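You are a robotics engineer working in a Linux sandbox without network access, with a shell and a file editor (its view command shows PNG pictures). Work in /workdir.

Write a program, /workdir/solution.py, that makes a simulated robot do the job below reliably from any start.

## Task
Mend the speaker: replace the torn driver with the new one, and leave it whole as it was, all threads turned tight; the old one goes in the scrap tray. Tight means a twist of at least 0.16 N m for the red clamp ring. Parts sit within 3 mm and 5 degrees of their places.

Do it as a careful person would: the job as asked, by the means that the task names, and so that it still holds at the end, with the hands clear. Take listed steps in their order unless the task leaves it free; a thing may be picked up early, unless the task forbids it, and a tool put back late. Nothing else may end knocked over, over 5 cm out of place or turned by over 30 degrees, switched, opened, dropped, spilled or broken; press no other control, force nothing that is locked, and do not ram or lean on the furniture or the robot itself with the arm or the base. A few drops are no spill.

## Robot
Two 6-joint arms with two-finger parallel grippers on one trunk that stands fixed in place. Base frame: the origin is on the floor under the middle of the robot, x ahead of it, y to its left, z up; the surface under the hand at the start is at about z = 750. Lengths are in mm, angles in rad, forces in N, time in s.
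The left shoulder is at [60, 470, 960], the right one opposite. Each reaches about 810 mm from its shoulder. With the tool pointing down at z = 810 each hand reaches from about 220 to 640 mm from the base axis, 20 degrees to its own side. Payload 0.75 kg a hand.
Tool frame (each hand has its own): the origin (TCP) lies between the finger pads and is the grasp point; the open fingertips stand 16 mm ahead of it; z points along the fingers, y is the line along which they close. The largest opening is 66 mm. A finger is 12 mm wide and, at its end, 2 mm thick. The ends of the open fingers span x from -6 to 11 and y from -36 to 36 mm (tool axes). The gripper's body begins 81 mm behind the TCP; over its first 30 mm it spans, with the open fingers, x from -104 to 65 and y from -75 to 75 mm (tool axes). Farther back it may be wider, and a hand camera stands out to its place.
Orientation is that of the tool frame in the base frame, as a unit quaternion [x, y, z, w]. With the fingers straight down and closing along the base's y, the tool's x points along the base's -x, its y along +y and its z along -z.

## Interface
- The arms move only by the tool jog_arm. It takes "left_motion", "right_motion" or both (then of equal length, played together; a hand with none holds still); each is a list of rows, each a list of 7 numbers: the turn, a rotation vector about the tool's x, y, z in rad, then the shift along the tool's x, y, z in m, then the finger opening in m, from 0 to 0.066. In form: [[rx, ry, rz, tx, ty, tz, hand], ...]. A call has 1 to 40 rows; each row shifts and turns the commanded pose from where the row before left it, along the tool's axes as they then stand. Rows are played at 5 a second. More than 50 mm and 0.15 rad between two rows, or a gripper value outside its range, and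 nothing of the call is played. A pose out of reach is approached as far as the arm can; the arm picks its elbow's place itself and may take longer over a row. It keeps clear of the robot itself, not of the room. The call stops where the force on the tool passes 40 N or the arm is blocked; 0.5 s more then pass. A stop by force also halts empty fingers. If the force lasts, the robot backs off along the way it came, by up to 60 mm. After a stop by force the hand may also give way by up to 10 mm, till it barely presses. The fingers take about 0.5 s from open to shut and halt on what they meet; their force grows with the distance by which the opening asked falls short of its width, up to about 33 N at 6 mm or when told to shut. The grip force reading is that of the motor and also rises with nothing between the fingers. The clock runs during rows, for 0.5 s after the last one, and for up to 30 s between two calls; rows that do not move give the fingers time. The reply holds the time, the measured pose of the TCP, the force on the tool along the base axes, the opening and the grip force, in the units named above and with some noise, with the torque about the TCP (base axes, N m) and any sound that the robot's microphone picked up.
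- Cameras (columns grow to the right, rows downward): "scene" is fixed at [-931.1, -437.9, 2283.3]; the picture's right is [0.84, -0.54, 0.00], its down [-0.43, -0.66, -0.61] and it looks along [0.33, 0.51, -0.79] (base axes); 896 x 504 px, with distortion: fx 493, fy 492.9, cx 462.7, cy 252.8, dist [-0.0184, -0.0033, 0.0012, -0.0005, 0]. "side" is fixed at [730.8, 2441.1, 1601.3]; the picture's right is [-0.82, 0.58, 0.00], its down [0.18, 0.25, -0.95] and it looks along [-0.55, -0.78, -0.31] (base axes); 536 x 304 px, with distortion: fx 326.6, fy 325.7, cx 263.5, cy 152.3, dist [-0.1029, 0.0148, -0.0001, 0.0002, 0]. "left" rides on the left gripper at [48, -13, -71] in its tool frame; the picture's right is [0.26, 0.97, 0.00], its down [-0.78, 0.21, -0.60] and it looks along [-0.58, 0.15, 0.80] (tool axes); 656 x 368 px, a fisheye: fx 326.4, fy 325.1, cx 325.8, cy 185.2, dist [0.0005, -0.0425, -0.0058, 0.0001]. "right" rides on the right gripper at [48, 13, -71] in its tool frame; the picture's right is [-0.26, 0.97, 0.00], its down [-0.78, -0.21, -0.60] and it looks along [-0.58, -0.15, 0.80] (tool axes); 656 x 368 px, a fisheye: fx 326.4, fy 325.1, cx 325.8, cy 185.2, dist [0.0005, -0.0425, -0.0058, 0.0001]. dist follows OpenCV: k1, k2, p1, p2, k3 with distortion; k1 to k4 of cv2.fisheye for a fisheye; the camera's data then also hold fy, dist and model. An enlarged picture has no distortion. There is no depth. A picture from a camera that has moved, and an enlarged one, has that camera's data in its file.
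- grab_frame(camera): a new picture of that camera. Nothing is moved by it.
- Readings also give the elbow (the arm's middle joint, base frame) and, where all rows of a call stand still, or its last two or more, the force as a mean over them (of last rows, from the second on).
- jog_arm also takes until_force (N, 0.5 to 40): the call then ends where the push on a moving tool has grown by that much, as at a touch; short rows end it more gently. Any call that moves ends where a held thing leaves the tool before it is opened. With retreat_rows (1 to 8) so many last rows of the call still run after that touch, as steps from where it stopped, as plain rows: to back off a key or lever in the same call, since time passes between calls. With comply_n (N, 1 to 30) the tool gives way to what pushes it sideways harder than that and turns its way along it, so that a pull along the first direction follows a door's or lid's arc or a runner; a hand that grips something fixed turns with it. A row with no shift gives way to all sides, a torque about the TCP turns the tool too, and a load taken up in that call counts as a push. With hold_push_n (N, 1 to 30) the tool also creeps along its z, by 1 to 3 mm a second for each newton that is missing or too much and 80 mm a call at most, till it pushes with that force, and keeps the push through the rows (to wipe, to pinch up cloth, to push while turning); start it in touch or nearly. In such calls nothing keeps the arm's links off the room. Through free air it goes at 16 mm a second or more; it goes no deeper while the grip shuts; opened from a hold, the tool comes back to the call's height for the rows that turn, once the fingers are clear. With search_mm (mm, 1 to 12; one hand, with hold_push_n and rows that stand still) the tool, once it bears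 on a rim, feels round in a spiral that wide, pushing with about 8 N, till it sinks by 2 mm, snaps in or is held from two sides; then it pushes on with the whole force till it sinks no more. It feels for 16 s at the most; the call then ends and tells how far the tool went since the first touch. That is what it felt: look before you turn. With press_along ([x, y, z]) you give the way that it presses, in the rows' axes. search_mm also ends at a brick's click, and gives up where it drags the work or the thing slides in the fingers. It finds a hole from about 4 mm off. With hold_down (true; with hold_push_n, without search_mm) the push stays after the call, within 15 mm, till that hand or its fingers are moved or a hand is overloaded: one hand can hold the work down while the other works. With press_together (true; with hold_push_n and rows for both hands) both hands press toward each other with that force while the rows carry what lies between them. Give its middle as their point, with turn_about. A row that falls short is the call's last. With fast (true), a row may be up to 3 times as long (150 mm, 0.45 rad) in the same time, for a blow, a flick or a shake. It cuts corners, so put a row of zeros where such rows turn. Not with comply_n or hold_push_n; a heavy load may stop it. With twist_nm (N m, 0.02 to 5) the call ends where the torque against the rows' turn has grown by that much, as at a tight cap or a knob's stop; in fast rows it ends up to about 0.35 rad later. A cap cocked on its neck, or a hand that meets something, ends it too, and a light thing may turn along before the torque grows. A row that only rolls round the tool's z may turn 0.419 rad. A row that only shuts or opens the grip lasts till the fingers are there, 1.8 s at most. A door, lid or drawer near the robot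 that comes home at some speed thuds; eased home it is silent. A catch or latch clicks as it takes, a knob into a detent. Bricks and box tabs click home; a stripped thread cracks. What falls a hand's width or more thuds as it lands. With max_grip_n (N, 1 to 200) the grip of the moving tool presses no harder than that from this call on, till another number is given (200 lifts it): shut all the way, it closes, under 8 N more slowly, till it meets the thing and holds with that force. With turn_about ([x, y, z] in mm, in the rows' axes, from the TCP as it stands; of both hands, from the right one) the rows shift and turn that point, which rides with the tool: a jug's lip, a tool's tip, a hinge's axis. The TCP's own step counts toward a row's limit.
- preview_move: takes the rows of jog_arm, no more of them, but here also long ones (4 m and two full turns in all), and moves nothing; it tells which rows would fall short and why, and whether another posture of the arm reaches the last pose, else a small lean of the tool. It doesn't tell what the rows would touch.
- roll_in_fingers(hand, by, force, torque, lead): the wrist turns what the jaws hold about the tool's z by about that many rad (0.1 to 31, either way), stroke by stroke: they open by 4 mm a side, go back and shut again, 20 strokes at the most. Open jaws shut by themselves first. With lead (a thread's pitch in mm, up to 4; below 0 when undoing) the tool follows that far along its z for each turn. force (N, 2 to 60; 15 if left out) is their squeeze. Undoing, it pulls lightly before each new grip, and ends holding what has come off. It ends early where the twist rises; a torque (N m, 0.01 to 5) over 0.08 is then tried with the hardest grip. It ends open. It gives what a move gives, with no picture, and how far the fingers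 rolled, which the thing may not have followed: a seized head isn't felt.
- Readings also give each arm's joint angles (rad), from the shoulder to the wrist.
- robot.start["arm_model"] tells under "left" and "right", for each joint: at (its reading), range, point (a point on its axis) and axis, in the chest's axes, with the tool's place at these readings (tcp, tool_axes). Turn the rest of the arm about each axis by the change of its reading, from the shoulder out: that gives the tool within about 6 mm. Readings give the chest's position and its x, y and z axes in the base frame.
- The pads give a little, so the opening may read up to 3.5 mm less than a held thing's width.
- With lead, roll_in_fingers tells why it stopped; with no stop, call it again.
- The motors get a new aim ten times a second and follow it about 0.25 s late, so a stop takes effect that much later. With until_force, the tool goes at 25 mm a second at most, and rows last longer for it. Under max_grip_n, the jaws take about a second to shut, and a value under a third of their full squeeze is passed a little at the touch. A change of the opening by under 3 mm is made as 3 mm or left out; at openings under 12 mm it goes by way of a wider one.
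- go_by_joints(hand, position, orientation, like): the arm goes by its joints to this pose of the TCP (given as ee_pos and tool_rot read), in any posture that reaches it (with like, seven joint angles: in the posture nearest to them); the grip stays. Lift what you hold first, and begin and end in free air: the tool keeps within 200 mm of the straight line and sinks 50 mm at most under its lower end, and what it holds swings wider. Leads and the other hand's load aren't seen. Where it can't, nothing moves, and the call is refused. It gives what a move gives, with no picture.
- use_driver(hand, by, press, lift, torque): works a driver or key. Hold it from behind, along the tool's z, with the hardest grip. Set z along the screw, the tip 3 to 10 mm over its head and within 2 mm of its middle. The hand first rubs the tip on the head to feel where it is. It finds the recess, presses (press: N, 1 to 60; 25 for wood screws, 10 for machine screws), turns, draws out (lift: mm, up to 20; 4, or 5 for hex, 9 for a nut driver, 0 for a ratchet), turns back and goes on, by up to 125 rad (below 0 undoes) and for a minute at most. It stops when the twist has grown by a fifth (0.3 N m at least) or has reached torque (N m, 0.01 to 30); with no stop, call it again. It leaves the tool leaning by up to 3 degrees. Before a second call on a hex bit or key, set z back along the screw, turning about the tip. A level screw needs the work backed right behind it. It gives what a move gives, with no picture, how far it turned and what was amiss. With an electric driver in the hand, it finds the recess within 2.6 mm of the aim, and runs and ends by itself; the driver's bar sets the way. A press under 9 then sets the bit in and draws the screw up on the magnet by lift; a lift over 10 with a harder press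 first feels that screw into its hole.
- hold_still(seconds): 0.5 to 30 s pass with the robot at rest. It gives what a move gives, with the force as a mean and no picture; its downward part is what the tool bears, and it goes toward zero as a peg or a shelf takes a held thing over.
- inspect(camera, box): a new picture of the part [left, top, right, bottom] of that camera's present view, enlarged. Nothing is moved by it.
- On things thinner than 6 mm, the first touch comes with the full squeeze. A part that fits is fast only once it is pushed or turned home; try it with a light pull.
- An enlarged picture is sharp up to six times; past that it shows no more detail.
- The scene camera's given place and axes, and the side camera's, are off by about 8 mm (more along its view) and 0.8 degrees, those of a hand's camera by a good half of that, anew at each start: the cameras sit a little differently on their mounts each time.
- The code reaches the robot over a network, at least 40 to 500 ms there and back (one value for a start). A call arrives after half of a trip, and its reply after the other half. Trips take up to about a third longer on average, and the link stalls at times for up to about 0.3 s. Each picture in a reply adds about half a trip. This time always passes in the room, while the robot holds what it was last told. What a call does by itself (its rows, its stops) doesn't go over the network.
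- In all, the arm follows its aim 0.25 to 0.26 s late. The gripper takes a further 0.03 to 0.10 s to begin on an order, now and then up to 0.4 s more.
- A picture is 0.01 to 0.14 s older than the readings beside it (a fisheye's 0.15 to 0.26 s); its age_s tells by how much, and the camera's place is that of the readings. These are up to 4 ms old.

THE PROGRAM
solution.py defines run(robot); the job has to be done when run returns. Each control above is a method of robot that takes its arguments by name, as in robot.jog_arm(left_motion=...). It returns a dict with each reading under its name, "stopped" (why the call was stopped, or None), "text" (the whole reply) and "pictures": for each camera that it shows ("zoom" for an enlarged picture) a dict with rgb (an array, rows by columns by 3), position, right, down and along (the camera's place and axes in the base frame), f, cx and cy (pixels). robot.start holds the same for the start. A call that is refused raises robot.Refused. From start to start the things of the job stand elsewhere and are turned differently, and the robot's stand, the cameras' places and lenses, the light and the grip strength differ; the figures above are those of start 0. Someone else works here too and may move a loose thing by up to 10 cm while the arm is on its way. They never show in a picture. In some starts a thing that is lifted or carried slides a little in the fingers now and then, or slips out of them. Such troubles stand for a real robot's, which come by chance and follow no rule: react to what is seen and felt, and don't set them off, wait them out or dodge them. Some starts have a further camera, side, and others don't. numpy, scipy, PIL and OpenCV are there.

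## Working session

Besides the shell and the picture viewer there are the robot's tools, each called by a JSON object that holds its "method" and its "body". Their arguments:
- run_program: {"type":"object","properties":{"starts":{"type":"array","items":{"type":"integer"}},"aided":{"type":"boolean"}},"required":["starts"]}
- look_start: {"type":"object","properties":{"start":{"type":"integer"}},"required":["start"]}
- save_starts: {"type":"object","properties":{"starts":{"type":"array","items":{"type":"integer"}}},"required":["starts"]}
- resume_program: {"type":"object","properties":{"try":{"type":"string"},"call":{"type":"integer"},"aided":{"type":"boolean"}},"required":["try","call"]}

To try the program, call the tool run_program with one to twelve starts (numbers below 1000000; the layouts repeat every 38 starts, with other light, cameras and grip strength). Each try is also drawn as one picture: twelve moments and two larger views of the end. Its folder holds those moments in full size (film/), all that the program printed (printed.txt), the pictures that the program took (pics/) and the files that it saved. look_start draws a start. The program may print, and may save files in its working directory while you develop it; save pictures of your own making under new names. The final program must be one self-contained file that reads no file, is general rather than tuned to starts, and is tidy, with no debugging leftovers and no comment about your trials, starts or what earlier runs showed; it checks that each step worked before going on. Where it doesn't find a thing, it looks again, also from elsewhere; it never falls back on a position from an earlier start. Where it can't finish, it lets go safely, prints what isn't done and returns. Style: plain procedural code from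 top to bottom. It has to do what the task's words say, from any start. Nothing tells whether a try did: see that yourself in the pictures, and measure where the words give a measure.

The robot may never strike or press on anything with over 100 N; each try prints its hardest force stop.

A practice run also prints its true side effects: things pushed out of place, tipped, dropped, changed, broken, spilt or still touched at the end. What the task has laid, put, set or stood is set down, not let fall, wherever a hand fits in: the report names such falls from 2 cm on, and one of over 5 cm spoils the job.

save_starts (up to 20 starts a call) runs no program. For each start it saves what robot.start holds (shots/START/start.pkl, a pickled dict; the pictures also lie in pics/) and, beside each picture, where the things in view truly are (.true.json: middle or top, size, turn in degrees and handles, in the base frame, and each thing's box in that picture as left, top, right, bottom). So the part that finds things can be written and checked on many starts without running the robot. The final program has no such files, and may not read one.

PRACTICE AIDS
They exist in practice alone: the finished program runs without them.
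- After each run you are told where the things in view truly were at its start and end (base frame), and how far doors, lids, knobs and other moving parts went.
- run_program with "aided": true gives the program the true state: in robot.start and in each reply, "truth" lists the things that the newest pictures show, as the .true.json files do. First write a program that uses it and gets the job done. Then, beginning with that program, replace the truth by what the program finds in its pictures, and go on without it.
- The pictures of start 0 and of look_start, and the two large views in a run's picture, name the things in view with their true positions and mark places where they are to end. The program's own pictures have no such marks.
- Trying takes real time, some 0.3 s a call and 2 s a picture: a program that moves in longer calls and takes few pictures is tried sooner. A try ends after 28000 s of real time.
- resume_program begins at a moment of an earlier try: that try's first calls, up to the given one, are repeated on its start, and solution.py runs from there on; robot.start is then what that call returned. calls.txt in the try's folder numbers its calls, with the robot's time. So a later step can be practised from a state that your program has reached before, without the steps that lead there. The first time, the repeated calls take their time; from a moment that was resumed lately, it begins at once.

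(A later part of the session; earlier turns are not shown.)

```bash
cd /workdir && cat src/f_job.py | tail -n +331
```

```text
def loosen(hand):
    """Break the gripped ring loose. Pressing down keeps the housing from turning along."""
    for force in (12, 17, 23):
        bear_down(hand, force)
        roll(hand, rolled(hand) + 0.7, 0.07)
        if abs(housing_turn(hand)) < 0.1 and twist(hand) < 0.15:
            return
    raise Mishap("the ring does not come loose")


def unscrew(hand):
    """Undo the ring and lift it off."""
    enough = 2 * np.pi * FREE / PITCH
    regrip_ring(hand, 0 if ROBOT["undone"] > enough else -STROKE, 1)
    for stroke in range(8):
        if ROBOT["undone"] > enough and lifts_off(hand):
            ROBOT["threaded"] = False
            note_grasp(hand, "ring")
            move(hand, raised(where(hand), 18), step=4, free=False)
            roll(hand, 0, 0.3)
            return
        if stroke:
            regrip_ring(hand, -STROKE, 1)
        start = rolled(hand)
        if stroke == 0:
            loosen(hand)
        bear_down(hand, 3)
        roll(hand, STROKE, 0.3)
        ROBOT["undone"] += rolled(hand) - start
    raise Mishap("the ring does not come off")


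def tighten(hand):
    """Under a firm press, wind the wrist on in small steps. Tells whether the ring took the full twist."""
    regrip_ring(hand, min(STROKE, rolled(hand) + 1.5), -1)
    bear_down(hand, 15)
    twists = [0.0]
    for count in range(1, 37):
        roll(hand, ARM[hand]["order"][5] * roll_sense(hand) - (0.02 if twists[-1] > 0.3 else 0.04), 0.025)
        twists.append(twist(hand))
        if min(twists[-2:]) > 0.34 or count > 16 and np.mean(twists[-14:]) > 0.22:
            return True
        if count > 12 and np.mean(twists[-12:]) < 0.05:
            break
    return False


def screw_on(hand):
    """Run the gripped ring down its thread. Tells whether it got tight."""
    ROBOT["threaded"] = True
    quick = 2 * np.pi * (min(FREE, PLACE["ring"][2, 3] - seat_of("ring")[2, 3]) / PITCH - 0.9)
    for stroke in range(10):
        if stroke:
            regrip_ring(hand, STROKE, -1)
        bear_down(hand, 6)
        start = rolled(hand)
        stopped = quick > 0 and roll(hand, max(-STROKE, start - quick), 0.25, twist_nm=0.15)["stopped"]
        quick -= start - rolled(hand)
        if not stopped and rolled(hand) > 0.1 - STROKE:
            quick = 0
            stopped = roll(hand, -STROKE, 0.08, twist_nm=0.08)["stopped"]
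        if stopped and tighten(hand):
            return True
    return False


# ---------------------------------------------------------------- the steps
# Each step does what is left of it, so that it can be begun anew after a mishap.

def bring(name, target):
    hand = fetch(name, LEANS, target)
    set_down(hand, target)
    find(hand, name)


def housing_hand():
    """The hand that works on the housing, which is first brought within its reach if need be."""
    if not worker_for(PLACE["housing"]):
        bring("housing", work_spot("housing"))
    hand = worker_for(PLACE["housing"])
    if not hand:
        raise Mishap("the housing is out of reach")
    return hand


def pull_grille():
    """Hold the housing down with one hand and pull the grille off with the other. Gives that hand."""
    puller = puller_for(PLACE["speaker"], relief("speaker"), 20)
    if not puller:
        bring("speaker", work_spot("speaker"))
        calibrate()
        puller = puller_for(PLACE["speaker"], relief("speaker"), 20) or puller_for(PLACE["speaker"], relief("speaker"))
    if not puller:
        raise Mishap("the speaker is not within reach of both hands")
    holder = OTHER[puller]
    find(holder, "speaker")
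    for hand, above in ((holder, 48), (puller, 20)):
        ARM[hand]["opening"] = 66
        travel(hand, raised(pull_poses(PLACE["speaker"], puller)[hand] @ shift(0, 0, -70), 25))
        before = PLACE["speaker"]
        if hand == holder:
            confirm(hand, "speaker", None, 0.8)
        elif see(hand, "speaker", None, 5) < 0.8 or distance(before, PLACE["speaker"]) > 5:
            PLACE["speaker"] = before
        come_round(hand, pull_poses(PLACE["speaker"], puller)[hand], above)
        shut(hand, "speaker")
    grasp = inv(where(puller)) @ PLACE["speaker"]
    start = {hand: where(hand) for hand in HANDS}
    for lift in [*range(4, 37, 4), 12, 30, 38, 44, 12, 40, 50]:
        move(puller, raised(start[puller], lift), step=2, free=False)
        rise = {hand: where(hand)[2, 3] - start[hand][2, 3] for hand in HANDS}
        if rise[puller] - rise[holder] > 7:
            break
    else:
        raise Mishap("the grille does not come off")
    PLACE["housing"] = raised(PLACE.pop("speaker"), -HEIGHT["grille"])
    PLACE["old driver"], PLACE["ring"] = seat_of("new driver"), seat_of("ring")
    ARM[puller].update(holds="grille", grips="grille", grasp=grasp, riders={}, source=seat_of("grille"))
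    withdraw(puller)
    relax(holder)
    grip(holder, 66)
    move(holder, raised(where(holder), 45), step=5)
    park(holder)
    see_held(puller)
    return puller


def put_aside(name):
    """Take a part that has come to lie on the housing off it."""
    if not on_mat(name, PLACE[name]):
        hand = fetch(name, LEANS, PLACE[name])
        set_down(hand, spot_aside(hand))


def remove_grille():
    if "speaker" in PLACE:
        hand = pull_grille()
        set_down(hand, spot_aside(hand))
    put_aside("grille")


def ring_on_boss():
    return ROBOT["threaded"] or is_seated("ring", (3, 3, FREE + 3))


def reach_for_ring():
    """Bring a hand's open fingers round the ring on the boss. Gives that hand."""
    hand = housing_hand()
    find(hand, "housing")
    seat = seat_of("ring")
    PLACE["ring"] = raised(seat, np.clip(PLACE["ring"][2, 3] - seat[2, 3], 0, FREE))
    reach_for(hand, "ring", (turns(hand, "ring", PLACE["ring"])[0], 0))
    return hand


def remove_ring():
    if ring_on_boss():
        hand = reach_for_ring()
        unscrew(hand)
        set_down(hand, spot_aside(hand))
    put_aside("ring")


def scrap_old_driver():
    if not is_seated("old driver", (36, 26, 12)):
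        hand = fetch("old driver", LEANS)
        carry(hand, target_of(hand))
        confirm(hand, "tray")
        set_down(hand, target_of(hand))
        if not looks_seated(hand, "old driver", (36, 26, 12)):
            raise Mishap("the torn driver does not lie in the tray")


def insert_new_driver():
    if not is_seated("new driver", (2, 2, 2.5)):
        housing_hand()
        hand = fetch("new driver", LEANS[:1])
        fit_in(hand, 15, 0)
        let_go(hand)
        if not looks_seated(hand, "new driver", (2, 2, 2.5)):
            raise Mishap("the new driver does not sit in the housing")


def refit_ring():
    if ring_on_boss():
        hand = reach_for_ring()
        shut(hand, "ring")
    else:
        housing_hand()
        hand = fetch("ring", LEANS[:1])
        fit_in(hand, 15.5, FREE)
        note_release(hand, level(held(hand)))
    tight = screw_on(hand)
    relax(hand)
    grip(hand, 55)
    move(hand, raised(where(hand), 25), step=4)
    if not (looks_seated(hand, "ring", (2, 2, 1.5)) and tight):
        ROBOT["undone"] = 2 * np.pi * (PLACE["ring"][2, 3] - seat_of("ring")[2, 3]) / PITCH
        remove_ring()
        insert_new_driver()
        raise Mishap("the ring did not run down tight")


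def press_on(hand):
    """Press the grille down until it snaps on."""
    for force in (10, 16, 22, 28):
        bear_down(hand, force)
        if latched():
            break


def refit_grille():
    housing_hand()
    hand = fetch("grille", LEANS[:1])
    ROBOT["heard"] = "pop"
    for _ in range(3):
        fit_in(hand, 8, 2)
        press_on(hand)
        if latched():
            let_go(hand)
            return note_closed()
    raise Mishap("the grille does not snap on")


def return_speaker():
    """Stand the speaker where it stood at first, and see that its grille is still fast."""
    home = ROBOT["home"]
    look_for("speaker")
    if distance(PLACE["speaker"], home) > 25 or abs(wrap(yaw_of(PLACE["speaker"]) - yaw_of(home))) > 0.25:
        bring("speaker", home)
    if not latched():
        (hand, way, _), _ = plan("speaker", PLACE["speaker"], LEANS)
        touch = grasp_pose("speaker", PLACE["speaker"], *way, depth=2)
        ARM[hand]["opening"] = 40
        travel(hand, raised(touch, 15))
        move(hand, touch, step=3, free=False)
        press_on(hand)
    if not latched():
        raise Mishap("the grille has come loose")


def attempt(step):
    for tries in range(10):
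        try:
            if tries:
                clear_hands()
            return step()
        except Mishap as mishap:
            print("Once more:", mishap)
    raise RuntimeError("ten attempts have failed")


def run(robot):
    set_up(robot)
    steps = {"look over the mat": survey,
             "take the grille off": remove_grille,
             "take the clamp ring off": remove_ring,
             "put the torn driver in the scrap tray": scrap_old_driver,
             "put the new driver in": insert_new_driver,
             "screw the clamp ring tight": refit_ring,
             "press the grille on": refit_grille,
             "put the speaker back": return_speaker,
             "clear the hands": clear_hands}
    for k, step in enumerate(steps.values()):
        try:
            attempt(step)
        except (RuntimeError, robot.Refused) as reason:
            print("Stopped: %s. Not done: %s." % (reason, ", ".join(list(steps)[k:])))
            try:
                attempt(clear_hands)
            except (RuntimeError, robot.Refused) as reason:
                print("The hands are not clear: %s." % reason)
            return
    print("The speaker is mended.")
```

```bash
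cd /workdir && cat src/d_find.py
```

```text
# ---------------------------------------------------------------- the things

HALF = {"speaker": (60, 30), "housing": (60, 30), "grille": (60, 30), "tray": (50, 40),
        "ring": (23, 23), "old driver": (18, 18), "new driver": (18, 18)}
HEIGHT = {"speaker": 56, "housing": 30, "grille": 26, "tray": 22, "ring": 18.5, "old driver": 24, "new driver": 24}
WIDTH = {"speaker": 59.5, "housing": 59.5, "grille": 59, "ring": 44, "old driver": 34.5, "new driver": 34.5,
         "magnet": 23}                   # as they read in the fingers
ROUND = ("ring", "old driver", "new driver")
BOSS = -22.0                             # the threaded boss lies this far along the housing
SEAT = {"new driver": ("housing", shift(BOSS, 0, 19)),  # what takes a part, and where the part's top lies from its top
        "ring": ("housing", shift(BOSS, 0, 21.5)),
        "grille": ("housing", shift(0, 0, 26)),
        "old driver": ("tray", shift(0, 0, 6))}
AREA = (250, 650, -460, 360)             # the part of the table that is searched: x from, to, y from, to


def seat_of(name):
    host, seat = SEAT[name]
    return PLACE[host] @ seat


def middle_of(name, T):
    return upright(*put(T, [0, 0, -HEIGHT[name] / 2]), yaw_of(T))


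def held(hand):
    """The pose of what a hand holds."""
    return where(hand) @ ARM[hand]["grasp"]


def outline(name, viewer):
    """The edges of a thing's top face as they show from a viewer's place."""
    if name == "ring":
        return np.vstack([circle(22.8, (-1, 1, 0)), circle(15.8, (1, -1, 0))])
    if name in ROUND:
        near = np.linalg.norm(viewer) < 215
        return np.vstack([circle(17.95 if near else 12.5, (-1, 0, 0)), circle(15.9, (0.33, 0.33, 0.33))])
    if name == "tray":
        return rectangle(50, 40, (-1, 0, 0), trim=8)
    edges = rectangle(60, 30, (-1, 0, 0))
    if name == "housing":
        facing = ((viewer - edges[:, :3]) * edges[:, 6:9]).sum(1) > 0
        edges[:, 9:] = np.where(facing[:, None], (-0.7, -0.3, 0), (-1, 1, 0))
        rays = (viewer - edges[:, :3]) / max(viewer[2], 30)
        passes = [np.hypot(*(edges[:, :2] + z * rays[:, :2] - [BOSS, 0]).T) for z in (10, 22)]
        edges = edges[np.minimum(*passes) > 24]
    return edges


def clear_of(edges, viewer, radius, top, foot):
    """Those edges that show neither before nor behind a drum."""
    steps = np.linspace(-40, 40, 41)[:, None, None] / np.linalg.norm(viewer)
    x, y, z = (edges[:, :3] + steps * (viewer - edges[:, :3])).T
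    return edges[~((np.hypot(x, y) < radius + 1) & (z < top + 1) & (z > foot - 1)).any(1)]


def facing(viewer):
    """How squarely a round part's top faces a viewer; below 0, its foot does."""
    return (viewer[2] + 9) / np.linalg.norm(viewer)


def underside(name, viewer):
    """The edges of a round part's faces as they show from below."""
    if name == "ring":
        return np.vstack([circle(23.2, (-1, 1, 0), 60, -18.5), circle(18.8, (1, -1, 0), 60, -18.5)])
    flange = clear_of(circle(18, (-1, 0, 0), 70, -9.5), viewer, 12.2, -9.5, -24)
    return np.vstack([flange, circle(11.5, (-1, 0, 0), 50, -24)])


def side_outline(name, viewer):
    """The edges of a round part as they show from any side: a driver's flange and magnet, or the ring's wall."""
    if facing(viewer) < -0.68:
        return underside(name, viewer)
    colour = (-1, 1, 0) if name == "ring" else (-1, 0.7, 0)
    drums = ((22.9, 0, -18.5),) if name == "ring" else ((18, 0, -9.5), (12.2, -9.5, -24))
    parts = [outline(name, viewer)[60:]] if facing(viewer) > (0.68 if name == "ring" else 0.26) else []
    for radius, top, foot in drums:
        edges = []
        for z, cap in ((top, 1), (foot, -1)):
            rim = circle(radius, colour, int(3 * radius), z)
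            rim = rim[(((viewer - rim[:, :3]) * rim[:, 6:9]).sum(1) > 0) != (cap * (viewer[2] - z) > 0)]
            rim[:, 8] = cap
            edges.append(rim)
        for side in (1, -1):
            angle = np.arctan2(viewer[1], viewer[0]) + side * np.arccos(min(1, radius / np.hypot(*viewer[:2])))
            out = np.array([np.cos(angle), np.sin(angle), 0])
            edges.append(straight(radius * out + top * UP, radius * out + foot * UP, out, colour, 1.5))
        edges = np.vstack(edges)
        for other in [drum for drum in drums if drum[0] != radius]:
            edges = clear_of(edges, viewer, *other)
        parts.append(edges)
    return np.vstack(parts)


def corners(name):
    """Points round a thing's top and foot."""
    a, b = HALF[name]
    rim = circle(a, UP, 16)[:, :3] if name in ROUND else rectangle(a, b, UP, trim=0)[::4, :3]
    rim = rim if name in ROUND else np.vstack([rim, [[x, y, 0] for x in (a, -a) for y in (b, -b)]])
    return np.vstack([rim, rim - HEIGHT[name] * UP])


def colours_at(picture, pose, points):
    """The colours at those of a thing's points that show."""
    uv = pixels(picture, put(pose, points))[None]
    return sample(picture["soft"], uv)[~unseen(picture, uv)]


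def tint(picture, pose, edges):
    """The median colour along an outline."""
    colours = colours_at(picture, pose, edges[:, :3])
    return np.median(colours, axis=0) + 1 if len(colours) else np.ones(3)


def right_colour(picture, name, pose):
    if name == "ring":
        return reddish(tint(picture, pose, circle(19.3, UP)))
    if name in ROUND:
        cone, surround, rim = [tint(picture, pose @ shift(0, 0, z), circle(r, UP)) for r, z in ((9, -2), (14.5, 0), (17, 0))]
        yellow = cone[2] / cone[0] < 0.5 * rim[2] / rim[0]
        return cone[0] > 1.2 * surround[0] and yellow == (name == "new driver")
    if name == "tray":
        red, green, blue = tint(picture, pose, circle(22, UP))
        return red > 1.5 * green
    red, green, blue = tint(picture, pose, rectangle(58, 28, UP))
    darkest, brightest = (0.0, 0.75) if name == "housing" else (0.55, 1.6)
    return 0.7 * green < red < 1.5 * green and darkest < green / picture["mat"] < brightest


def wrong_way_round(picture, pose):
    """Whether the plain end of the housing shows where its boss should be."""
    plain = tint(picture, pose, rectangle(58, 28, UP))
    disc = np.vstack([circle(radius, UP, 24)[:, :3] for radius in (11, 13.5, 16, 18.5)])
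    ends = [colours_at(picture, pose, disc + [x, 0, 0]) for x in (-24, 24)]
    boss, port = [np.minimum(np.abs(end - plain).max(1) / plain.max(), 0.5).sum() / max(len(end), 1) for end in ends]
    return port > boss


def genuine(picture, name, pose):
    """Whether a box's top is even and the mat shows round it, unlike the leaflet and its pictures."""
    if name in ROUND:
        return True
    a, b = HALF[name]
    around = rectangle(a + 25, b + 25, UP)[:, :3] - HEIGHT[name] * UP
    patch = np.vstack([circle(radius, UP, 17)[:, :3] for radius in (3, 5.5, 8)])
    patches = [colours_at(picture, pose, patch + [x, y, 0]) for x in (-42, -14, 14, 42) for y in (-14, 14)]
    greys = [colours[:, 1].mean() for colours in patches if len(colours) > 40] or [1]
    even = name in ("housing", "tray") or min(greys) > 0.55 * max(*greys, 0.9 * picture["mat"])
    return even and teal(colours_at(picture, pose, around)).sum() > 0.2 * len(around)


def plan_view(picture, z):
    """A grid of points at this height over the table, and their pixels."""
    grid = np.mgrid[AREA[0]:AREA[1]:2, AREA[2]:AREA[3]:2, z:z + 1][..., 0].transpose(1, 2, 0)
    return grid, pixels(picture, put(inv(eye(picture)), grid.reshape(-1, 3))).reshape(*grid.shape[:2], 2)


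def peaks(score, grid, guess, within):
    """The cells at which a score peaks near a guess, the best first."""
    near = guess is None or np.linalg.norm(grid[..., :2] - guess[:2, 3], axis=2) < within
    cells = np.argwhere((score == cv2.dilate(score, np.ones((5, 5)))) & (score > 0.15) & near)
    return sorted(map(tuple, cells), key=lambda cell: -score[cell])


def proposals(picture, name, z, guess, within):
    """The likeliest poses of a thing whose top lies at this height."""
    grid, uv = plan_view(picture, z)
    dx, dy = np.gradient(sample(picture["soft"], uv), axis=(0, 1))
    blur = 0.6 if name in ROUND else 1.2
    cos, sin, total = [cv2.GaussianBlur(a.sum(2), (0, 0), blur) for a in (dx * dx - dy * dy, 2 * dx * dy, dx * dx + dy * dy)]
    weight = (~unseen(picture, uv) / (total + 20)).astype(np.float32)
    edges = outline(name, 1000 * UP)
    yaws = [0.0] if name in ROUND else np.arange(-np.pi, 0, np.pi / 45)
    scores = []
    for yaw in yaws:
        cells = tuple(np.round(put(upright(0, 0, 0, yaw), edges[:, :3])[:, :2] / 2 + 35).astype(int).T)
        angle = 2 * (np.arctan2(edges[:, 7], edges[:, 6]) + yaw)
        score = 0
        for field, values in ((cos, np.cos(angle)), (sin, np.sin(angle))):
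            kernel = np.zeros((71, 71), np.float32)
            np.add.at(kernel, cells, values / len(edges))
            score = score + cv2.filter2D(field * weight, -1, kernel, borderType=cv2.BORDER_CONSTANT)
        scores.append(score)
    turn = np.argmax(scores, axis=0)
    return [upright(*grid[cell], yaws[turn[cell]]) for cell in peaks(np.max(scores, axis=0), grid, guess, within)[:8]]


def match(picture, name, guess, doubt):
    """Fit a thing near a guessed pose. The result's "place" is its pose in the base frame."""
    camera, best = eye(picture), None
    doubt = [*doubt[:5], 1e-4 if name in ROUND else doubt[5]]
    for reaches in ((1.5, 1, 0.8), (3, 2, 1.2, 0.8)) if name in ROUND else ((2, 1.5, 1, 0.7), (7, 4, 2, 1, 0.7)):
        result = fit(picture, inv(camera) @ guess, lambda viewer: outline(name, viewer), reaches, doubt,
                     1.5 if name == "housing" else 2.5)
        result["place"] = camera @ result["pose"]
        if result["shown"] < (0.45 if name in ROUND or result["match"] < 0.7 else 0.2) or not right_colour(picture, name, result["pose"]):
            result["match"] = 0.0
        best = result if best is None or result["match"] > best["match"] + 0.03 else best
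        if best["match"] > 0.93:
            break
    return best


def calibrated(hand):
    return sum(sight["hand"] == hand for sight in ROBOT["sightings"]) >= 3


def taken_by_twin(name, T):
    """Whether the like of a thing is known to be at this pose."""
    return any(other != name and HALF[other] == HALF[name] and distance(middle_of(other, place), middle_of(name, T)) < 1.4 * HALF[name][1]
               and abs(place[2, 3] - T[2, 3]) < 15 + 15 * lies(T) for other, place in PLACE.items())


def suits(picture, name, colours):
    """Which colours can be those of a round part: red for the ring, less teal than the mat for a driver."""
    if name == "ring":
        return reddish(colours)
    return (colours[..., 0] > (picture["hue"] + 0.13) * colours[..., 1]) & ~reddish(colours)


def odd_places(picture, name, guess, within):
    """Groups of neighbouring places at which something else than the mat shows, down on it or up on another thing."""
    heights = cv2.resize(relief(name), None, fx=2, fy=2, interpolation=cv2.INTER_NEAREST)
    around = cv2.dilate(np.uint8(heights == 0), np.ones((25, 25))) > 0
    for floor, likely in ((0, around & (heights < 12)), (32, cv2.dilate(heights, np.ones((7, 7))) > 20)):
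        grid, uv = plan_view(picture, MAT + floor + 15)
        window, share = (21, 0.22) if name == "ring" else (9, 0.4)
        likely &= cv2.blur(np.float32(suits(picture, name, sample(picture["soft"], uv))), (window, window)) > share
        likely &= ~unseen(picture, uv) & (np.linalg.norm(grid - eye(picture)[:3, 3], axis=2) < 400)
        places = grid[likely & (guess is None or np.linalg.norm(grid[..., :2] - guess[:2, 3], axis=2) < within)]
        for tile in np.unique(places // 50, axis=0):
            yield places[(places // 50 == tile).all(1)]


def stances(picture, name, places):
    """The likeliest poses of a round part that lies in any way at one of these places."""
    view, middle, scored = inv(eye(picture)), places.mean(0), []
    slides = (pixels(picture, put(view, places)) - pixels(picture, put(view, middle)))[:, None]
    across = 1.8 * picture["f"] / np.linalg.norm(put(view, middle))
    for heading, tilt in [*product(np.arange(18) * np.pi / 9, (0.35, 0.75, 1.17, 1.5)), (0, np.pi)]:
        T = view @ on_side(middle, heading, tilt) @ shift(0, 0, 10)
        edges = side_outline(name, inv(T)[:3, 3])[::3]
        uv, _, normal = project(picture, T, edges)
        inside, outside = [sample(picture["soft"], uv + slides + side * across * normal) for side in (-1, 1)]
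        scores = np.tanh(((outside - inside) * edges[:, 9:]).sum(2) / (0.1 * picture["mat"])).mean(1)
        scored.append((scores.max(), on_side(places[scores.argmax()], heading, tilt) @ shift(0, 0, 10)))
    return [T for score, T in sorted(scored[:-1], key=lambda pair: -pair[0])[:8] + scored[-1:] if score > 0.35]


def ends_sorted(picture, T, guess):
    """A fallen ring's pose, turned over if need be: its bore is narrower at the top than at the foot."""
    over = T @ shift(0, 0, -HEIGHT["ring"]) @ frame(rot([0, np.pi, 0]))
    view = inv(eye(picture))
    if abs(facing(inv(view @ T)[:3, 3])) < 0.2:
        return over if guess is not None and guess[:3, 2] @ T[:3, 2] < 0 else T
    near, far = (T, over) if facing(inv(view @ T)[:3, 3]) > 0 else (over, T)
    bands = [sample(picture["soft"], pixels(picture, put(view @ near, circle(radius, UP)[:, :3]))[None]) for radius in (14.3, 17.2, 20.3)]
    narrow, wide = np.median(np.abs(np.diff(bands, axis=0)).sum(3), axis=(1, 2))
    return near if narrow > wide else far


def detect_fallen(picture, name, guess, within):
    """Find a round part however it has come to lie."""
    def tried(start):
        result = fit(picture, inv(camera) @ start, lambda viewer: side_outline(name, viewer), (3.5, 2, 1.3, 1),
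                     [8, 8, 8, 0.3, 0.3, 1e-4], 1.5)
        T = camera @ result["pose"]
        T = ends_sorted(picture, T, guess) if name == "ring" else T
        result["place"] = on_side(T[:3, 3], axis_heading(T), tilt_of(T))
        body = colours_at(picture, result["pose"], corners(name) * ([0.85, 0.85, 0.8] if name == "ring" else [0.6, 0.6, 0.7]))
        least = 0.6 if guess is not None and distance(guess, T) < 10 else 0.7
        sure = result["match"] > least and result["shown"] > 0.7
        rests = -12 < put(T, corners(name))[:, 2].min() - MAT < 45
        return [result] if sure and rests and suits(picture, name, body).mean() > 0.6 and not taken_by_twin(name, T) else []

    camera = eye(picture)
    results = [] if guess is None else tried(guess)
    if not results or results[0]["match"] < 0.85:
        for places in odd_places(picture, name, guess, within):
            results += [result for start in stances(picture, name, places) for result in tried(start)]
    return max(results, key=lambda r: (r["match"] - 0.5) * r["shown"] * len(r["outline"]) ** 0.3, default=None)


def detect(picture, name, guess=None, within=np.inf):
    """Find a standing thing in a picture, within some distance of a guess."""
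    rough = not calibrated(picture["hand"])
    doubt = [20, 20, 20, 0.1, 0.1, 0.1] if rough else [10, 10, 4, 0.008, 0.008, 0.1]
    if picture.get("partly"):
        doubt[2:5] = 0.1, 0.002, 0.002
    if name in ROBOT["fallen"]:
        doubt[2:5] = 10, 0.15, 0.15
    heights = [MAT + HEIGHT[name]]
    for z in [] if guess is None else [guess[2, 3]] + [heights[0] + up for up in (16, 32, 48) if name in ROBOT["fallen"]]:
        heights += [z] if np.abs(z - np.array(heights)).min() > 8 else []

    def tried(start):
        result = match(picture, name, start, doubt)
        place = result["place"]
        off = abs(place[2, 3] - start[2, 3]) > (40 if rough else 12) or tilt_of(place) > 0.2 + 2 * doubt[3] * (not rough)
        if guess is not None and distance(guess, place) < 25:
            sure = result["match"] > 0.5 if start is guess else result["match"] > 0.65 and result["shown"] > 0.45
        else:
            sure = result["match"] > (0.8 if name in ROUND else 0.85) and result["shown"] > 0.65
            sure = sure and genuine(picture, name, result["pose"])
        return [result] if sure and not off and not taken_by_twin(name, place) else []

    results = [] if guess is None or lies(guess) else tried(guess)
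    if not results or results[0]["match"] < 0.85:
        results += [result for z in heights for start in proposals(picture, name, z, guess, within) for result in tried(start)]
    best = max(results, key=lambda r: r["match"] * r["shown"] ** 0.3, default=None)
    if best and guess is not None:
        turn = wrap(yaw_of(guess) - yaw_of(best["place"]))
        if name == "housing" and abs(np.sin(turn)) > 0.5:
            turn = np.pi * wrong_way_round(picture, best["pose"])
        elif name not in ROUND:
            turn = np.pi * (abs(turn) > np.pi / 2)
        best["pose"], best["place"] = [best[key] @ upright(0, 0, 0, turn) for key in ("pose", "place")]
    if name in ROBOT["fallen"] and name in ROUND and not (best and best["match"] > 0.85 and not lies(best["place"])):
        best = detect_fallen(picture, name, guess, within) or best
    if best and not (name in ROBOT["fallen"] and lies(best["place"])):
        best["place"] = level(best["place"])
    return best


def lies_on(name, host):
    """Whether a thing lies on or in another."""
    x, y, _ = np.abs(gap_between(PLACE[host], PLACE[name])[:3])
    return name != host and x < HALF[host][0] and y < HALF[host][1] and PLACE[name][2, 3] > PLACE[host][2, 3]


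def note(name, T):
    """Note a thing's place; what lies on it goes with it."""
    for rider in [rider for rider in PLACE if name in PLACE and lies_on(rider, name) and name in ("housing", "tray")]:
        PLACE[rider] = T @ inv(PLACE[name]) @ PLACE[rider]
    PLACE[name] = T


def has_moved(name, before):
    x_axis, _, z_axis, position = np.linalg.norm(PLACE[name] - before, axis=0)
    return position > 15 or (z_axis > 0.3 if name in ROUND else x_axis > 0.15)


def see(hand, name, picture=None, within=20):
    """Take a picture from where the hand is and note a standing thing's place. Tells how well it showed."""
    picture = picture or photo(hand)
    arm = ARM[hand]
    if arm["holds"]:
        picture = dict(picture, hidden=picture["hidden"].copy(), partly=True)
        cover(picture, put(inv(arm["mount"]) @ arm["grasp"], corners(arm["holds"])))
    result = detect(picture, name, PLACE[name], within)
    if result:
        note(name, result["place"])
    return result["match"] if result else 0.0


def see_held(hand, picture=None):
    """Measure how the held thing sits in the fingers. Tells whether it showed."""
    arm = ARM[hand]
    picture = picture or photo(hand)
    best, score = None, 0.55
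    for dx, dz, tilt in [(0, 0, 0)] + [(x, z, t) for t in (0, -0.2, 0.2) for z in (0, 4) for x in (0, -4, 4)]:
        start = where(hand) @ shift(dx, 0, dz + 14) @ frame(rot([0, tilt, 0])) @ shift(0, 0, -14) @ arm["grasp"]
        result = match(picture, arm["holds"], start, [6, 6, 6, 0.02, 0.02, 0.02])
        grasp = inv(where(hand)) @ result["place"]
        merit = result["match"] - 0.015 * np.linalg.norm(grasp[:3, 3] - arm["grasp"][:3, 3])
        if merit > score and abs(grasp[1, 3]) < 1.4:
            best, score = grasp, merit
        if score > 0.82:
            break
    if best is not None:
        arm["grasp"] = best
    return best is not None


def viewpoint(hand, name, heading, lean=0.0, away=None):
    """A pose from which the hand's camera has a thing in plain view, leaning as far as the reach asks."""
    away = away or (175 if name in ROUND else 200)
    radial = bearing(hand, PLACE[name])
    for extra in np.arange(0, 0.9, 0.1):
        T = tool((0, 0, 0), heading + np.clip(2 * extra - 0.4, 0, 0.8) * wrap(radial - heading), min(lean + extra, 0.6))
        camera = PLACE[name][:3, 3] - (away + 150 * extra) * T[:3, :3] @ [-0.46, 0.11 * SIDE[hand], 0.88]
        T[:3, 3] = camera - T[:3, :3] @ MOUNT[hand][:3, 3]
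        if easy(hand, aloft(T)):
            return aloft(T)
    return None


def look_at(hand, name, heading=None):
    """Go and look at a thing. Tells whether it showed."""
    T = viewpoint(hand, name, bearing(hand, PLACE[name]) if heading is None else heading)
    if T is None:
        return False
    park(OTHER[hand])
    travel(hand, T)
    return see(hand, name, None, 130)


# Overview poses for the left hand (x, y, z, heading, lean); the right hand's are mirrored.
OVERVIEWS = [(295, 200, 1050, -0.3, 0), (365, 180, 1040, -0.3, 0), (435, 190, 1020, -0.3, 0),
             (330, 100, 960, -0.3, 0.1), (400, 300, 950, -1.2, 0.2), (300, 280, 950, 0, 0),
             (440, 130, 940, -0.6, 0), (460, 300, 940, 0, 0), (380, 240, 940, 0.3, 0)]


def overviews(count=len(OVERVIEWS)):
    """Pictures of the mat from one pose after the other."""
    for first in range(0, count, 3):
        for hand in HANDS:
            if not ARM[hand]["holds"]:
                park(OTHER[hand])
                for x, y, z, heading, lean in OVERVIEWS[first:first + 3]:
                    travel(hand, tool((x, SIDE[hand] * y, z), SIDE[hand] * heading, lean))
                    yield photo(hand)


def locate(name, pictures=()):
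    """Find a thing anywhere on the mat: in these pictures, else in new ones."""
    def sightings(pictures):
        results = [(picture, detect(picture, name, PLACE.get(name))) for picture in pictures]
        return [(calibrated(picture["hand"]), result["match"] ** 4 * result["shown"] / np.linalg.norm(result["pose"][:3, 3]),
                 result["match"], eye(picture)[:3, 3], result["place"]) for picture, result in results if result]

    found = sightings(pictures)
    for picture in () if found else overviews():
        found += sightings([picture])
        if found and found[-1][2] > 0.8:
            break
    if not found and name in ROBOT["fallen"]:
        raise RuntimeError("the %s is nowhere to be seen" % name)
    if not found:
        ROBOT["fallen"].add(name)
        return locate(name)
    exact, _, _, camera, place = max(found, key=lambda sighting: sighting[:2])
    if lies(place):
        return note(name, place)
    top = MAT + HEIGHT[name]
    if exact and place[2, 3] > top + 13:
        top = place[2, 3]
    x, y, _ = camera + (place[:3, 3] - camera) * ((top - camera[2]) / (place[2, 3] - camera[2]) if exact else 1)
    note(name, upright(x, y, top, yaw_of(place)))


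def look_for(name):
    """Find a thing that may have moved: from several sides of its last place, else anywhere."""
    def shows():
        near, far = nearest_first(PLACE[name])
        endways = lies(PLACE[name]) * np.clip(wrap(2 * (axis_heading(PLACE[name]) - bearing(near, PLACE[name]))) / 2, -1, 1)
        return any(look_at(hand, name, bearing(hand, PLACE[name]) + turn)
                   for hand, turn in ((near, endways), (near, 1.1), (near, -1.1), (far, 0)))

    if not shows():
        locate(name)
        shows()


def look_round(hand):
    """Look at the closed speaker from several sides to learn an arm's faults. Gives the pictures."""
    pictures, spot = [], None
    views = [(0, 0.1, 240), (0.9, 0.1, 200), (-0.9, 0.1, 200), (0, 0.35, 190), (-0.4, -0.1, 170), (0.4, 0.2, 260),
             (-0.5, 0.3, 230), (0.5, 0, 180)]
    park(OTHER[hand])
    for turn, lean, away in views:
        T = viewpoint(hand, "speaker", bearing(hand, PLACE["speaker"]) + turn, lean, away)
        if T is None:
            continue
        travel(hand, T)
        picture = photo(hand)
        result = detect(picture, "speaker", PLACE["speaker"], 130)
        if result is None or result["match"] < 0.8 or result["shown"] < 0.6:
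            continue
        if spot is None or distance(result["place"], spot_pose(spot)) > 8 + 12 / len(pictures):
            spot = np.r_[result["place"][:2, 3], yaw_of(result["place"])]
        add_sighting(picture, result, spot)
        adjust()
        PLACE["speaker"] = spot_pose(spot)
        pictures.append(picture)
        if sum(sight["spot"] is spot for sight in ROBOT["sightings"]) == 5:
            break
    return pictures


def calibrate():
    """Calibrate both arms, and one against the other, on the closed speaker. Gives the pictures."""
    pictures, spots = [], {}
    for hand in nearest_first(PLACE["speaker"]):
        new = look_round(hand)
        pictures += new
        spots.update({hand: ROBOT["sightings"][-1]["spot"]} if new else {})
    if not any(map(calibrated, HANDS)) or not spots:
        raise Mishap("the cameras cannot make out the speaker")
    hand, first, last = next(iter(spots)), *[list(spots.values())[k] for k in (0, -1)]
    PLACE["speaker"] = spot_pose(first)
    if has_moved("speaker", spot_pose(last)):   # either the arms are that far apart, or the speaker was moved meanwhile
        if not look_at(hand, "speaker") or distance(PLACE["speaker"], spot_pose(first)) > 8:
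            locate("speaker")
            raise Mishap("the speaker has moved")
    for sight in ROBOT["sightings"]:
        sight["spot"] = last if sight["spot"] is first else sight["spot"]
    adjust()
    PLACE["speaker"] = spot_pose(last)
    return pictures


def survey():
    """Calibrate the arms, find the things and map the bare mat."""
    for hand in HANDS:
        find_mount(develop(ROBOT["lens"][hand], hand, fingers=False))
    pictures = list(overviews(3))
    locate("speaker", pictures)
    pictures += calibrate()
    ROBOT["home"] = PLACE["speaker"]
    locate("new driver", pictures[:6])
    locate("tray", pictures[:6])
    map_mat(pictures)
```

```bash
cd /workdir && cp -r src old/src_ctx9 && cat ed.py && cat build.sh && cat src/c_vis.py && cat y10.py && cat y2.py
```

```text
def sub(path, old, new):
    path='/workdir/src/'+path if '/' not in path else path
    s=open(path).read()
    assert s.count(old)==1, (path, s.count(old), old[:70])
    open(path,'w').write(s.replace(old,new))
def swap(path, name, new):
    "replace a top-level function"
    import re
    path='/workdir/src/'+path
    s=open(path).read()
    m=re.search(r'^def %s\(.*?(?=^\S|\Z)(?<=\n)' % name + '', s[s.index('def %s('%name):].replace('def %s('%name,'def %s('%name,1), re.S|re.M) if False else None
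    a=s.index('\ndef %s('%name)+1
    m=re.search(r'\n\n\n(?=\S)', s[a:])
    b=a+m.end() if m else len(s)
    new=new.strip('\n')
    open(path,'w').write(s[:a]+(new+('\n\n\n' if m else '\n') if new else '')+s[b:])
#!/bin/sh
# dev build: sources + dev helpers + given experiment files
cat src/[a-f]_*.py dev.py "$@" > solution.py


# ---------------------------------------------------------------- pictures

def pixels(picture, X):
    """Pixels of points given in the camera's axes."""
    X = np.atleast_2d(X)
    if picture.get("model") == "fisheye":
        r = np.hypot(X[:, 0], X[:, 1]) + 1e-9
        angle = np.arctan2(r, X[:, 2])
        scale = angle * np.polyval([*picture["dist"][::-1], 1], angle ** 2) / r
    else:
        scale = 1 / np.maximum(X[:, 2], 1e-3)
    return np.c_[picture["cx"] + picture["f"] * X[:, 0] * scale,
                 picture["cy"] + picture.get("fy", picture["f"]) * X[:, 1] * scale]


def sample(image, uv):
    uv = uv.astype(np.float32)
    return cv2.remap(image, uv[..., 0], uv[..., 1], cv2.INTER_LINEAR, borderMode=cv2.BORDER_REPLICATE)


def unseen(picture, uv):
    """Which pixels lie outside the picture or behind the hand."""
    size = np.array(picture["hidden"].shape[::-1])
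    outside = ((uv < 2) | (uv > size - 3)).any(-1)
    outside |= np.hypot(uv[..., 0] - picture["cx"], uv[..., 1] - picture["cy"]) > 0.98 * picture["f"]
    return outside | (sample(picture["hidden"], uv) > 0)


def finger_corners(width, side):
    corners = np.array([[9.1, 0, 16], [-0.95, 0, 16], [9.1, 1.5, 16.25], [-0.95, 1.5, 16.25],
                        [13.65, 2.8, -14], [-11.2, 2.8, -14], [15.05, 15.05, -14], [-9.2, 15.05, -14]])
    return (corners + [0, width / 2, 0]) * [1, side, 1]


def cover(picture, points):
    """Mark what lies behind the hull of these points (camera's axes) as hidden."""
    s = np.linspace(0, 1, 6)[:, None, None, None]
    X = (points[:, None] * s + points[None] * (1 - s)).reshape(-1, 3)
    uv = np.clip(pixels(picture, X[X[:, 2] > 8]), -3000, 3000).astype(np.int32)
    if len(uv) > 2:
        hull = cv2.convexHull(uv)
        cv2.fillConvexPoly(picture["hidden"], hull, 1)
        cv2.polylines(picture["hidden"], [hull], True, 1, 5)


def teal(colours):
    red, green, blue = np.moveaxis(colours, -1, 0)
    return (green > 1.3 * red + 4) & (blue > 1.1 * red + 4)


def reddish(colours, ratio=1.6):
    return colours[..., 0] > ratio * colours[..., 1:].max(-1)


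def develop(picture, hand, fingers=True):
    arm = ARM[hand]
    picture = dict(picture, hand=hand, q=arm["q"].copy())
    picture["soft"] = cv2.GaussianBlur(picture["rgb"].astype(np.float32), (0, 0), 0.8)
    red, green, _ = np.vstack([picture["soft"][teal(picture["soft"])], [128, 255, 255]]).T
    picture.update(mat=np.percentile(green, 70), hue=np.median(red / green))   # the mat's brightness and colour
    picture["hidden"] = np.zeros(picture["rgb"].shape[:2], np.uint8)
    for side in (1, -1) if fingers else ():
        corners = finger_corners(arm["width"], side)
        corners[4:] += 1.3 * (corners[4:] - corners[:4])
        cover(picture, put(inv(arm["mount"]), corners))
    return picture


def eye(picture):
    return true_camera(picture["hand"], picture["q"])


def photo(hand):
    return develop(ROBOT["robot"].grab_frame(camera=hand)["pictures"][hand], hand)


# ---------------------------------------------------------------- fitting outlines
# An outline is a table of edge samples: point, tangent, outward direction, and the
# mix of red, green and blue that grows from inside to outside.

def straight(a, b, outward, colour, step=2.0, trim=1.5):
    a, b = np.array(a, float), np.array(b, float)
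    length = np.linalg.norm(b - a)
    trim = min(trim, length / 3)
    s = np.linspace(trim, length - trim, max(2, int(length / step)))[:, None] / length
    return np.hstack([a + (b - a) * s, np.tile([*(b - a) / length, *outward, *colour], (len(s), 1))])


def circle(radius, colour, count=60, z=0.0):
    angle = np.arange(count) * 2 * np.pi / count
    out = np.c_[np.cos(angle), np.sin(angle), 0 * angle]
    return np.hstack([out * radius + z * UP, np.cross(UP, out), out, np.tile(colour, (count, 1))])


def rectangle(a, b, colour, trim=2.5):
    return np.vstack([straight([-a, s * b, 0], [a, s * b, 0], [0, s, 0], colour, trim=trim) for s in (1, -1)]
                     + [straight([s * a, -b, 0], [s * a, b, 0], [s, 0, 0], colour, trim=trim) for s in (1, -1)])


def silhouette(corners, viewer, colour, step=2.0, trim=1.5, open_end=()):
    rays = corners - viewer
    ahead = (rays / np.linalg.norm(rays, axis=1)[:, None]).mean(0)
    across = np.linalg.svd(ahead[None])[2][1:]
    ring = ConvexHull(rays @ across.T / (rays @ ahead)[:, None]).vertices
    parts = []
    for i, j in zip(ring, np.roll(ring, -1)):
        if i not in open_end or j not in open_end:
            normal = np.cross(rays[i], rays[j])
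            normal *= -np.sign(normal @ ahead) / np.linalg.norm(normal)
            parts.append(straight(corners[i], corners[j], normal, colour, step, trim))
    return np.vstack(parts)


def project(picture, T, outline):
    """For each sample: its pixel, and the picture's directions along the edge and outward."""
    uv = pixels(picture, put(T, outline[:, :3]))
    along = pixels(picture, put(T, outline[:, :3] + 0.05 * outline[:, 3:6])) - uv
    along /= np.linalg.norm(along, axis=1)[:, None] + 1e-12
    normal = np.c_[along[:, 1], -along[:, 0]]
    outward = pixels(picture, put(T, outline[:, :3] + 0.05 * outline[:, 6:9])) - uv
    return uv, along, normal * np.where((outward * normal).sum(1) < 0, -1, 1)[:, None]


def find_edges(picture, T, outline, reach, least):
    """For each sample: the strongest edge across it within reach (mm), its normal, whether found, whether in view."""
    X = put(T, outline[:, :3])
    uv, along, normal = project(picture, T, outline)
    half = int(np.ceil(max(2.5, reach * picture["f"] / np.median(np.linalg.norm(X, axis=1))))) + 2
    steps = np.arange(-half, half + 1)
    spots = uv[:, None] + steps[None, :, None] * normal[:, None]
    colours = sum(sample(picture["soft"], spots + k * along[:, None]) for k in range(-2, 3)) / 5
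    on_white = (colours[:, -1, :2] > picture["mat"] * np.array([1.3, 1.15])).all(1)
    slope = np.gradient((colours * np.where(on_white[:, None], [0, 1, 0], outline[:, 9:12])[:, None]).sum(2), axis=1)
    blind = unseen(picture, spots)
    k = np.argmax((np.where(blind, 0, slope) * (1 - 0.5 * (steps / half) ** 2))[:, 1:-1], 1) + 1
    i = np.arange(len(k))
    a, b, c = slope[i, k - 1], slope[i, k], slope[i, k + 1]
    in_view = ~blind[:, half] & (X[:, 2] > 5)
    found = in_view & (b >= least) & (b >= a) & (b >= c) & ~blind[i, k]
    offset = steps[k] + 0.5 * (a - c) / np.minimum(a - 2 * b + c, -1e-6)
    return uv + offset[:, None] * normal, normal, found, in_view


def fit(picture, guess, shape, reaches, doubt, least=2.0, prior=None):
    """Fit a shape (a function of the viewer's place that gives its outline); poses are in the camera's axes."""
    T, prior = guess, guess if prior is None else prior
    hold = np.asarray(doubt, float) ** -2
    for reach in reaches:
        outline = shape(inv(T)[:3, 3])
        edges, normal, found, in_view = find_edges(picture, T, outline, reach, least)
        if found.sum() < 12:
            return {"pose": T, "match": 0.0, "shown": 0.0, "outline": outline}
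        points, edges, normal = outline[found, :3], edges[found], normal[found]
        per_mm = picture["f"] / np.median(np.linalg.norm(put(T, points), axis=1))
        for share in (0.5, 0.35, 0.25, 0.2, 0.15, 0.15):
            r, *moved = [((pixels(picture, put(T @ nudge(d), points)) - edges) * normal).sum(1)
                         for d in np.vstack([np.zeros(6), 1e-4 * np.eye(6)])]
            J = (np.array(moved) - r).T / 1e-4
            width = max(0.5, share * reach * per_mm)
            weight = (1 + (r / width) ** 2) ** -2 / (2 * width) ** 2
            firmness = J.T @ (J * weight[:, None])
            T = T @ nudge(-np.linalg.solve(firmness + np.diag(hold),
                                           J.T @ (weight * r) + hold * gap_between(prior, T)))
    close = np.abs(r) < max(1.0, 0.35 * per_mm)
    return {"pose": T, "match": close.sum() / in_view.sum(), "shown": in_view.mean(),
            "firmness": firmness, "outline": outline}


def find_mount(picture):
    """Find the camera's true place on the hand from the fingers' outlines."""
    hand = picture["hand"]

    def fingers(viewer):
        return np.vstack([silhouette(finger_corners(ARM[hand]["width"], side), viewer, (0.33, 0.33, 0.33),
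                                     0.7, 0.7, (4, 5, 6, 7)) for side in (1, -1)])

    given = inv(MOUNT[hand])
    fits = [fit(picture, given @ shift(x, y, 0), fingers, (6, 4, 2, 1, 0.5), [5] * 3 + [0.006] * 3, prior=given)
            for x in (0, -6, 6) for y in (0, -6, 6)]
    best = max(fits, key=lambda f: f["match"])
    if best["match"] > 0.6:
        ARM[hand]["mount"] = inv(best["pose"])
    return best["match"]


# ---------------------------------------------------------------- calibration
# A hand's fault holds six joint offsets, six sags and what is left of its camera's misplacement.

FAULT_SIZE = np.array([0.02, 0.02, 0.02, 0.06, 0.03, 0.06, 1e-5, 0.01, 0.01, 0.01, 0.01, 1e-5,
                       0.3, 0.3, 0.3, 0.004, 0.004, 0.004])
SIGHT_NOISE = np.array([0.25, 0.25, 0.3, 0.002, 0.002, 0.002])


def spot_pose(spot):
    return upright(spot[0], spot[1], MAT + HEIGHT["speaker"], spot[2])


def add_sighting(picture, result, spot):
    """Note a sighting of the closed speaker, which stands at spot (x, y, yaw)."""
    spread = np.linalg.inv(result["firmness"] * 4 + np.diag([1e-4] * 3 + [1e-2] * 3)) + np.diag(SIGHT_NOISE ** 2)
    ROBOT["sightings"].append({"hand": picture["hand"], "q": picture["q"], "pose": result["pose"], "spot": spot,
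                               "weight": np.linalg.cholesky(np.linalg.inv(spread)).T})


def adjust():
    """Fit both arms' faults and the speaker's spots to all sightings."""
    spots = {id(sight["spot"]): sight["spot"] for sight in ROBOT["sightings"]}
    hold = np.r_[FAULT_SIZE, FAULT_SIZE, np.tile([1e3, 1e3, 10], len(spots))] ** -2
    for rounds in range(7):
        normal, pull = np.diag(hold), np.zeros(len(hold))
        pull[:36] = hold[:36] * np.r_[ARM["left"]["fault"], ARM["right"]["fault"]]
        for sight in ROBOT["sightings"]:
            r, J = sight_error(sight)
            first = 36 + 3 * list(spots).index(id(sight["spot"]))
            columns = np.r_[18 * HANDS.index(sight["hand"]) + np.arange(18), first + np.arange(3)]
            trust = 1 if rounds < 3 else 1 / (1 + r @ r / 30)
            normal[np.ix_(columns, columns)] += trust * J.T @ J
            pull[columns] += trust * J.T @ r
        step = -np.linalg.solve(normal, pull)
        for k, hand in enumerate(HANDS):
            ARM[hand]["fault"] = ARM[hand]["fault"] + step[18 * k:18 * k + 18]
        for k, spot in enumerate(spots.values()):
            spot += step[36 + 3 * k:39 + 3 * k]


def sight_error(sight):
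    """A sighting's weighted error, and how the hand's fault and the thing's place change it."""
    hand, q = sight["hand"], sight["q"]
    T, J = true_tool(hand, q)
    camera, thing = true_camera(hand, q), spot_pose(sight["spot"])
    R, view = thing[:3, :3], camera[:3, :3]
    joints = np.vstack([J[:3] + np.cross(J[3:].T, thing[:3, 3] - T[:3, 3]).T, J[3:]])
    mount = np.block([[view, np.cross(view.T, thing[:3, 3] - camera[:3, 3]).T], [np.zeros((3, 3)), view]])
    moves = np.hstack([-joints, -joints * J[2] / 500, -mount, np.eye(6)[:, [0, 1, 5]]])
    moves = np.vstack([R.T @ moves[:3], R.T @ moves[3:]])
    return sight["weight"] @ gap_between(camera @ sight["pose"], thing), sight["weight"] @ moves
_carry = carry
DROPS = {}
def carry(hand, target):
    arm = ARM[hand]; name = arm['holds']
    if 'rng' not in DROPS: DROPS['rng'] = np.random.default_rng(int(abs(ROBOT['home'][0, 3] * 1000)) % 100000)
    rng = DROPS['rng']; start = held(hand); L = distance(start, target)
    if name in ('ring', 'old driver', 'new driver') and L > 45 and DROPS.get(name, 0) < (1 if name in ('grille', 'old driver') else 2) and rng.uniform() < (0.3 if name == 'grille' else 0.7):
        H = relief(); ss = np.linspace(0.1, 0.9, 33)
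        under = np.array([height_under(H, between(start, target, s)[:3, 3]) for s in ss])
        edge = np.flatnonzero(np.abs(np.diff(under)) > 5)
        s = ss[rng.choice(edge)] + rng.normal(0, 6) / L if len(edge) and rng.uniform() < 0.75 else rng.uniform(0.15, 0.85)
        mid = level(between(start, target, np.clip(s, 0.1, 0.95)))
        if mid[0, 3] > 335:
            DROPS[name] = DROPS.get(name, 0) + 1
            _carry(hand, mid)
            d = target[:3, 3] - start[:3, 3]; d[2] = 0
            arm.update(opening=float(OPENING[name]), grips=None)
            move(hand, shift(*6 * d / np.linalg.norm(d)) @ where(hand), step=6)
            say('DROP', name, brief(held(hand)))
            raise Mishap('DROPPED the %s' % name)
    return _carry(hand, target)
for n in ('way_to_stand', 'room_for', 'tray_filled'): nest(n)
for n in ('survey', 'anchor', 'take_stock', 'look_for', 'calibrate', 'loosen', 'press_on', 'locate', 'find', 'reach_for', 'carry', 'let_go', 'set_down', 'fit_in', 'looks_seated', 'stand_up', 'withdraw', 'clear_hands', 'regrip_ring', 'housing_turn', 'unscrew', 'lifts_off', 'tighten', 'screw_on', 'bring', 'pull_grille', 'remove_grille', 'remove_ring', 'scrap_old_driver', 'insert_new_driver', 'refit_ring', 'refit_grille', 'return_speaker', 'next_leg', 'spot_aside', 'work_spot', 'thread_through'): nest(n)
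trace('settle', lambda r, h, g, *w: state('      settled', h, g))
trace('grip', lambda r, h, o: state('      grip %d' % o, h))
trace('bear_down', lambda r, h, f: state('      bear %d' % f, h))
trace('roll', lambda r, h, a, *x, **k: state('      roll %.2f q %.3f tw %.2f' % (a, rolled(h), twist(h)), h))
trace('move', lambda r, h, *g, **k: state('      moved', h, g[-1]))
trace('see_held', lambda r, h, *a: say('      see_held', r, ARM[h]['grasp'][:3, 3], 'tilt %.1f' % np.degrees(tilt_of(held(h))), brief(held(h)), truth(TRUE_NAME[ARM[h]['holds']])))
trace('attempt', lambda r, *a: checkpoint())
trace('thread_through', lambda r, h, g, d: state('      through', h, g))
import builtins
def print(*a): say('PRINT', *a); builtins.print('#%d' % ROBOT.get('calls', 0), *a)
_run = run
run = wrap_run(_run)
```

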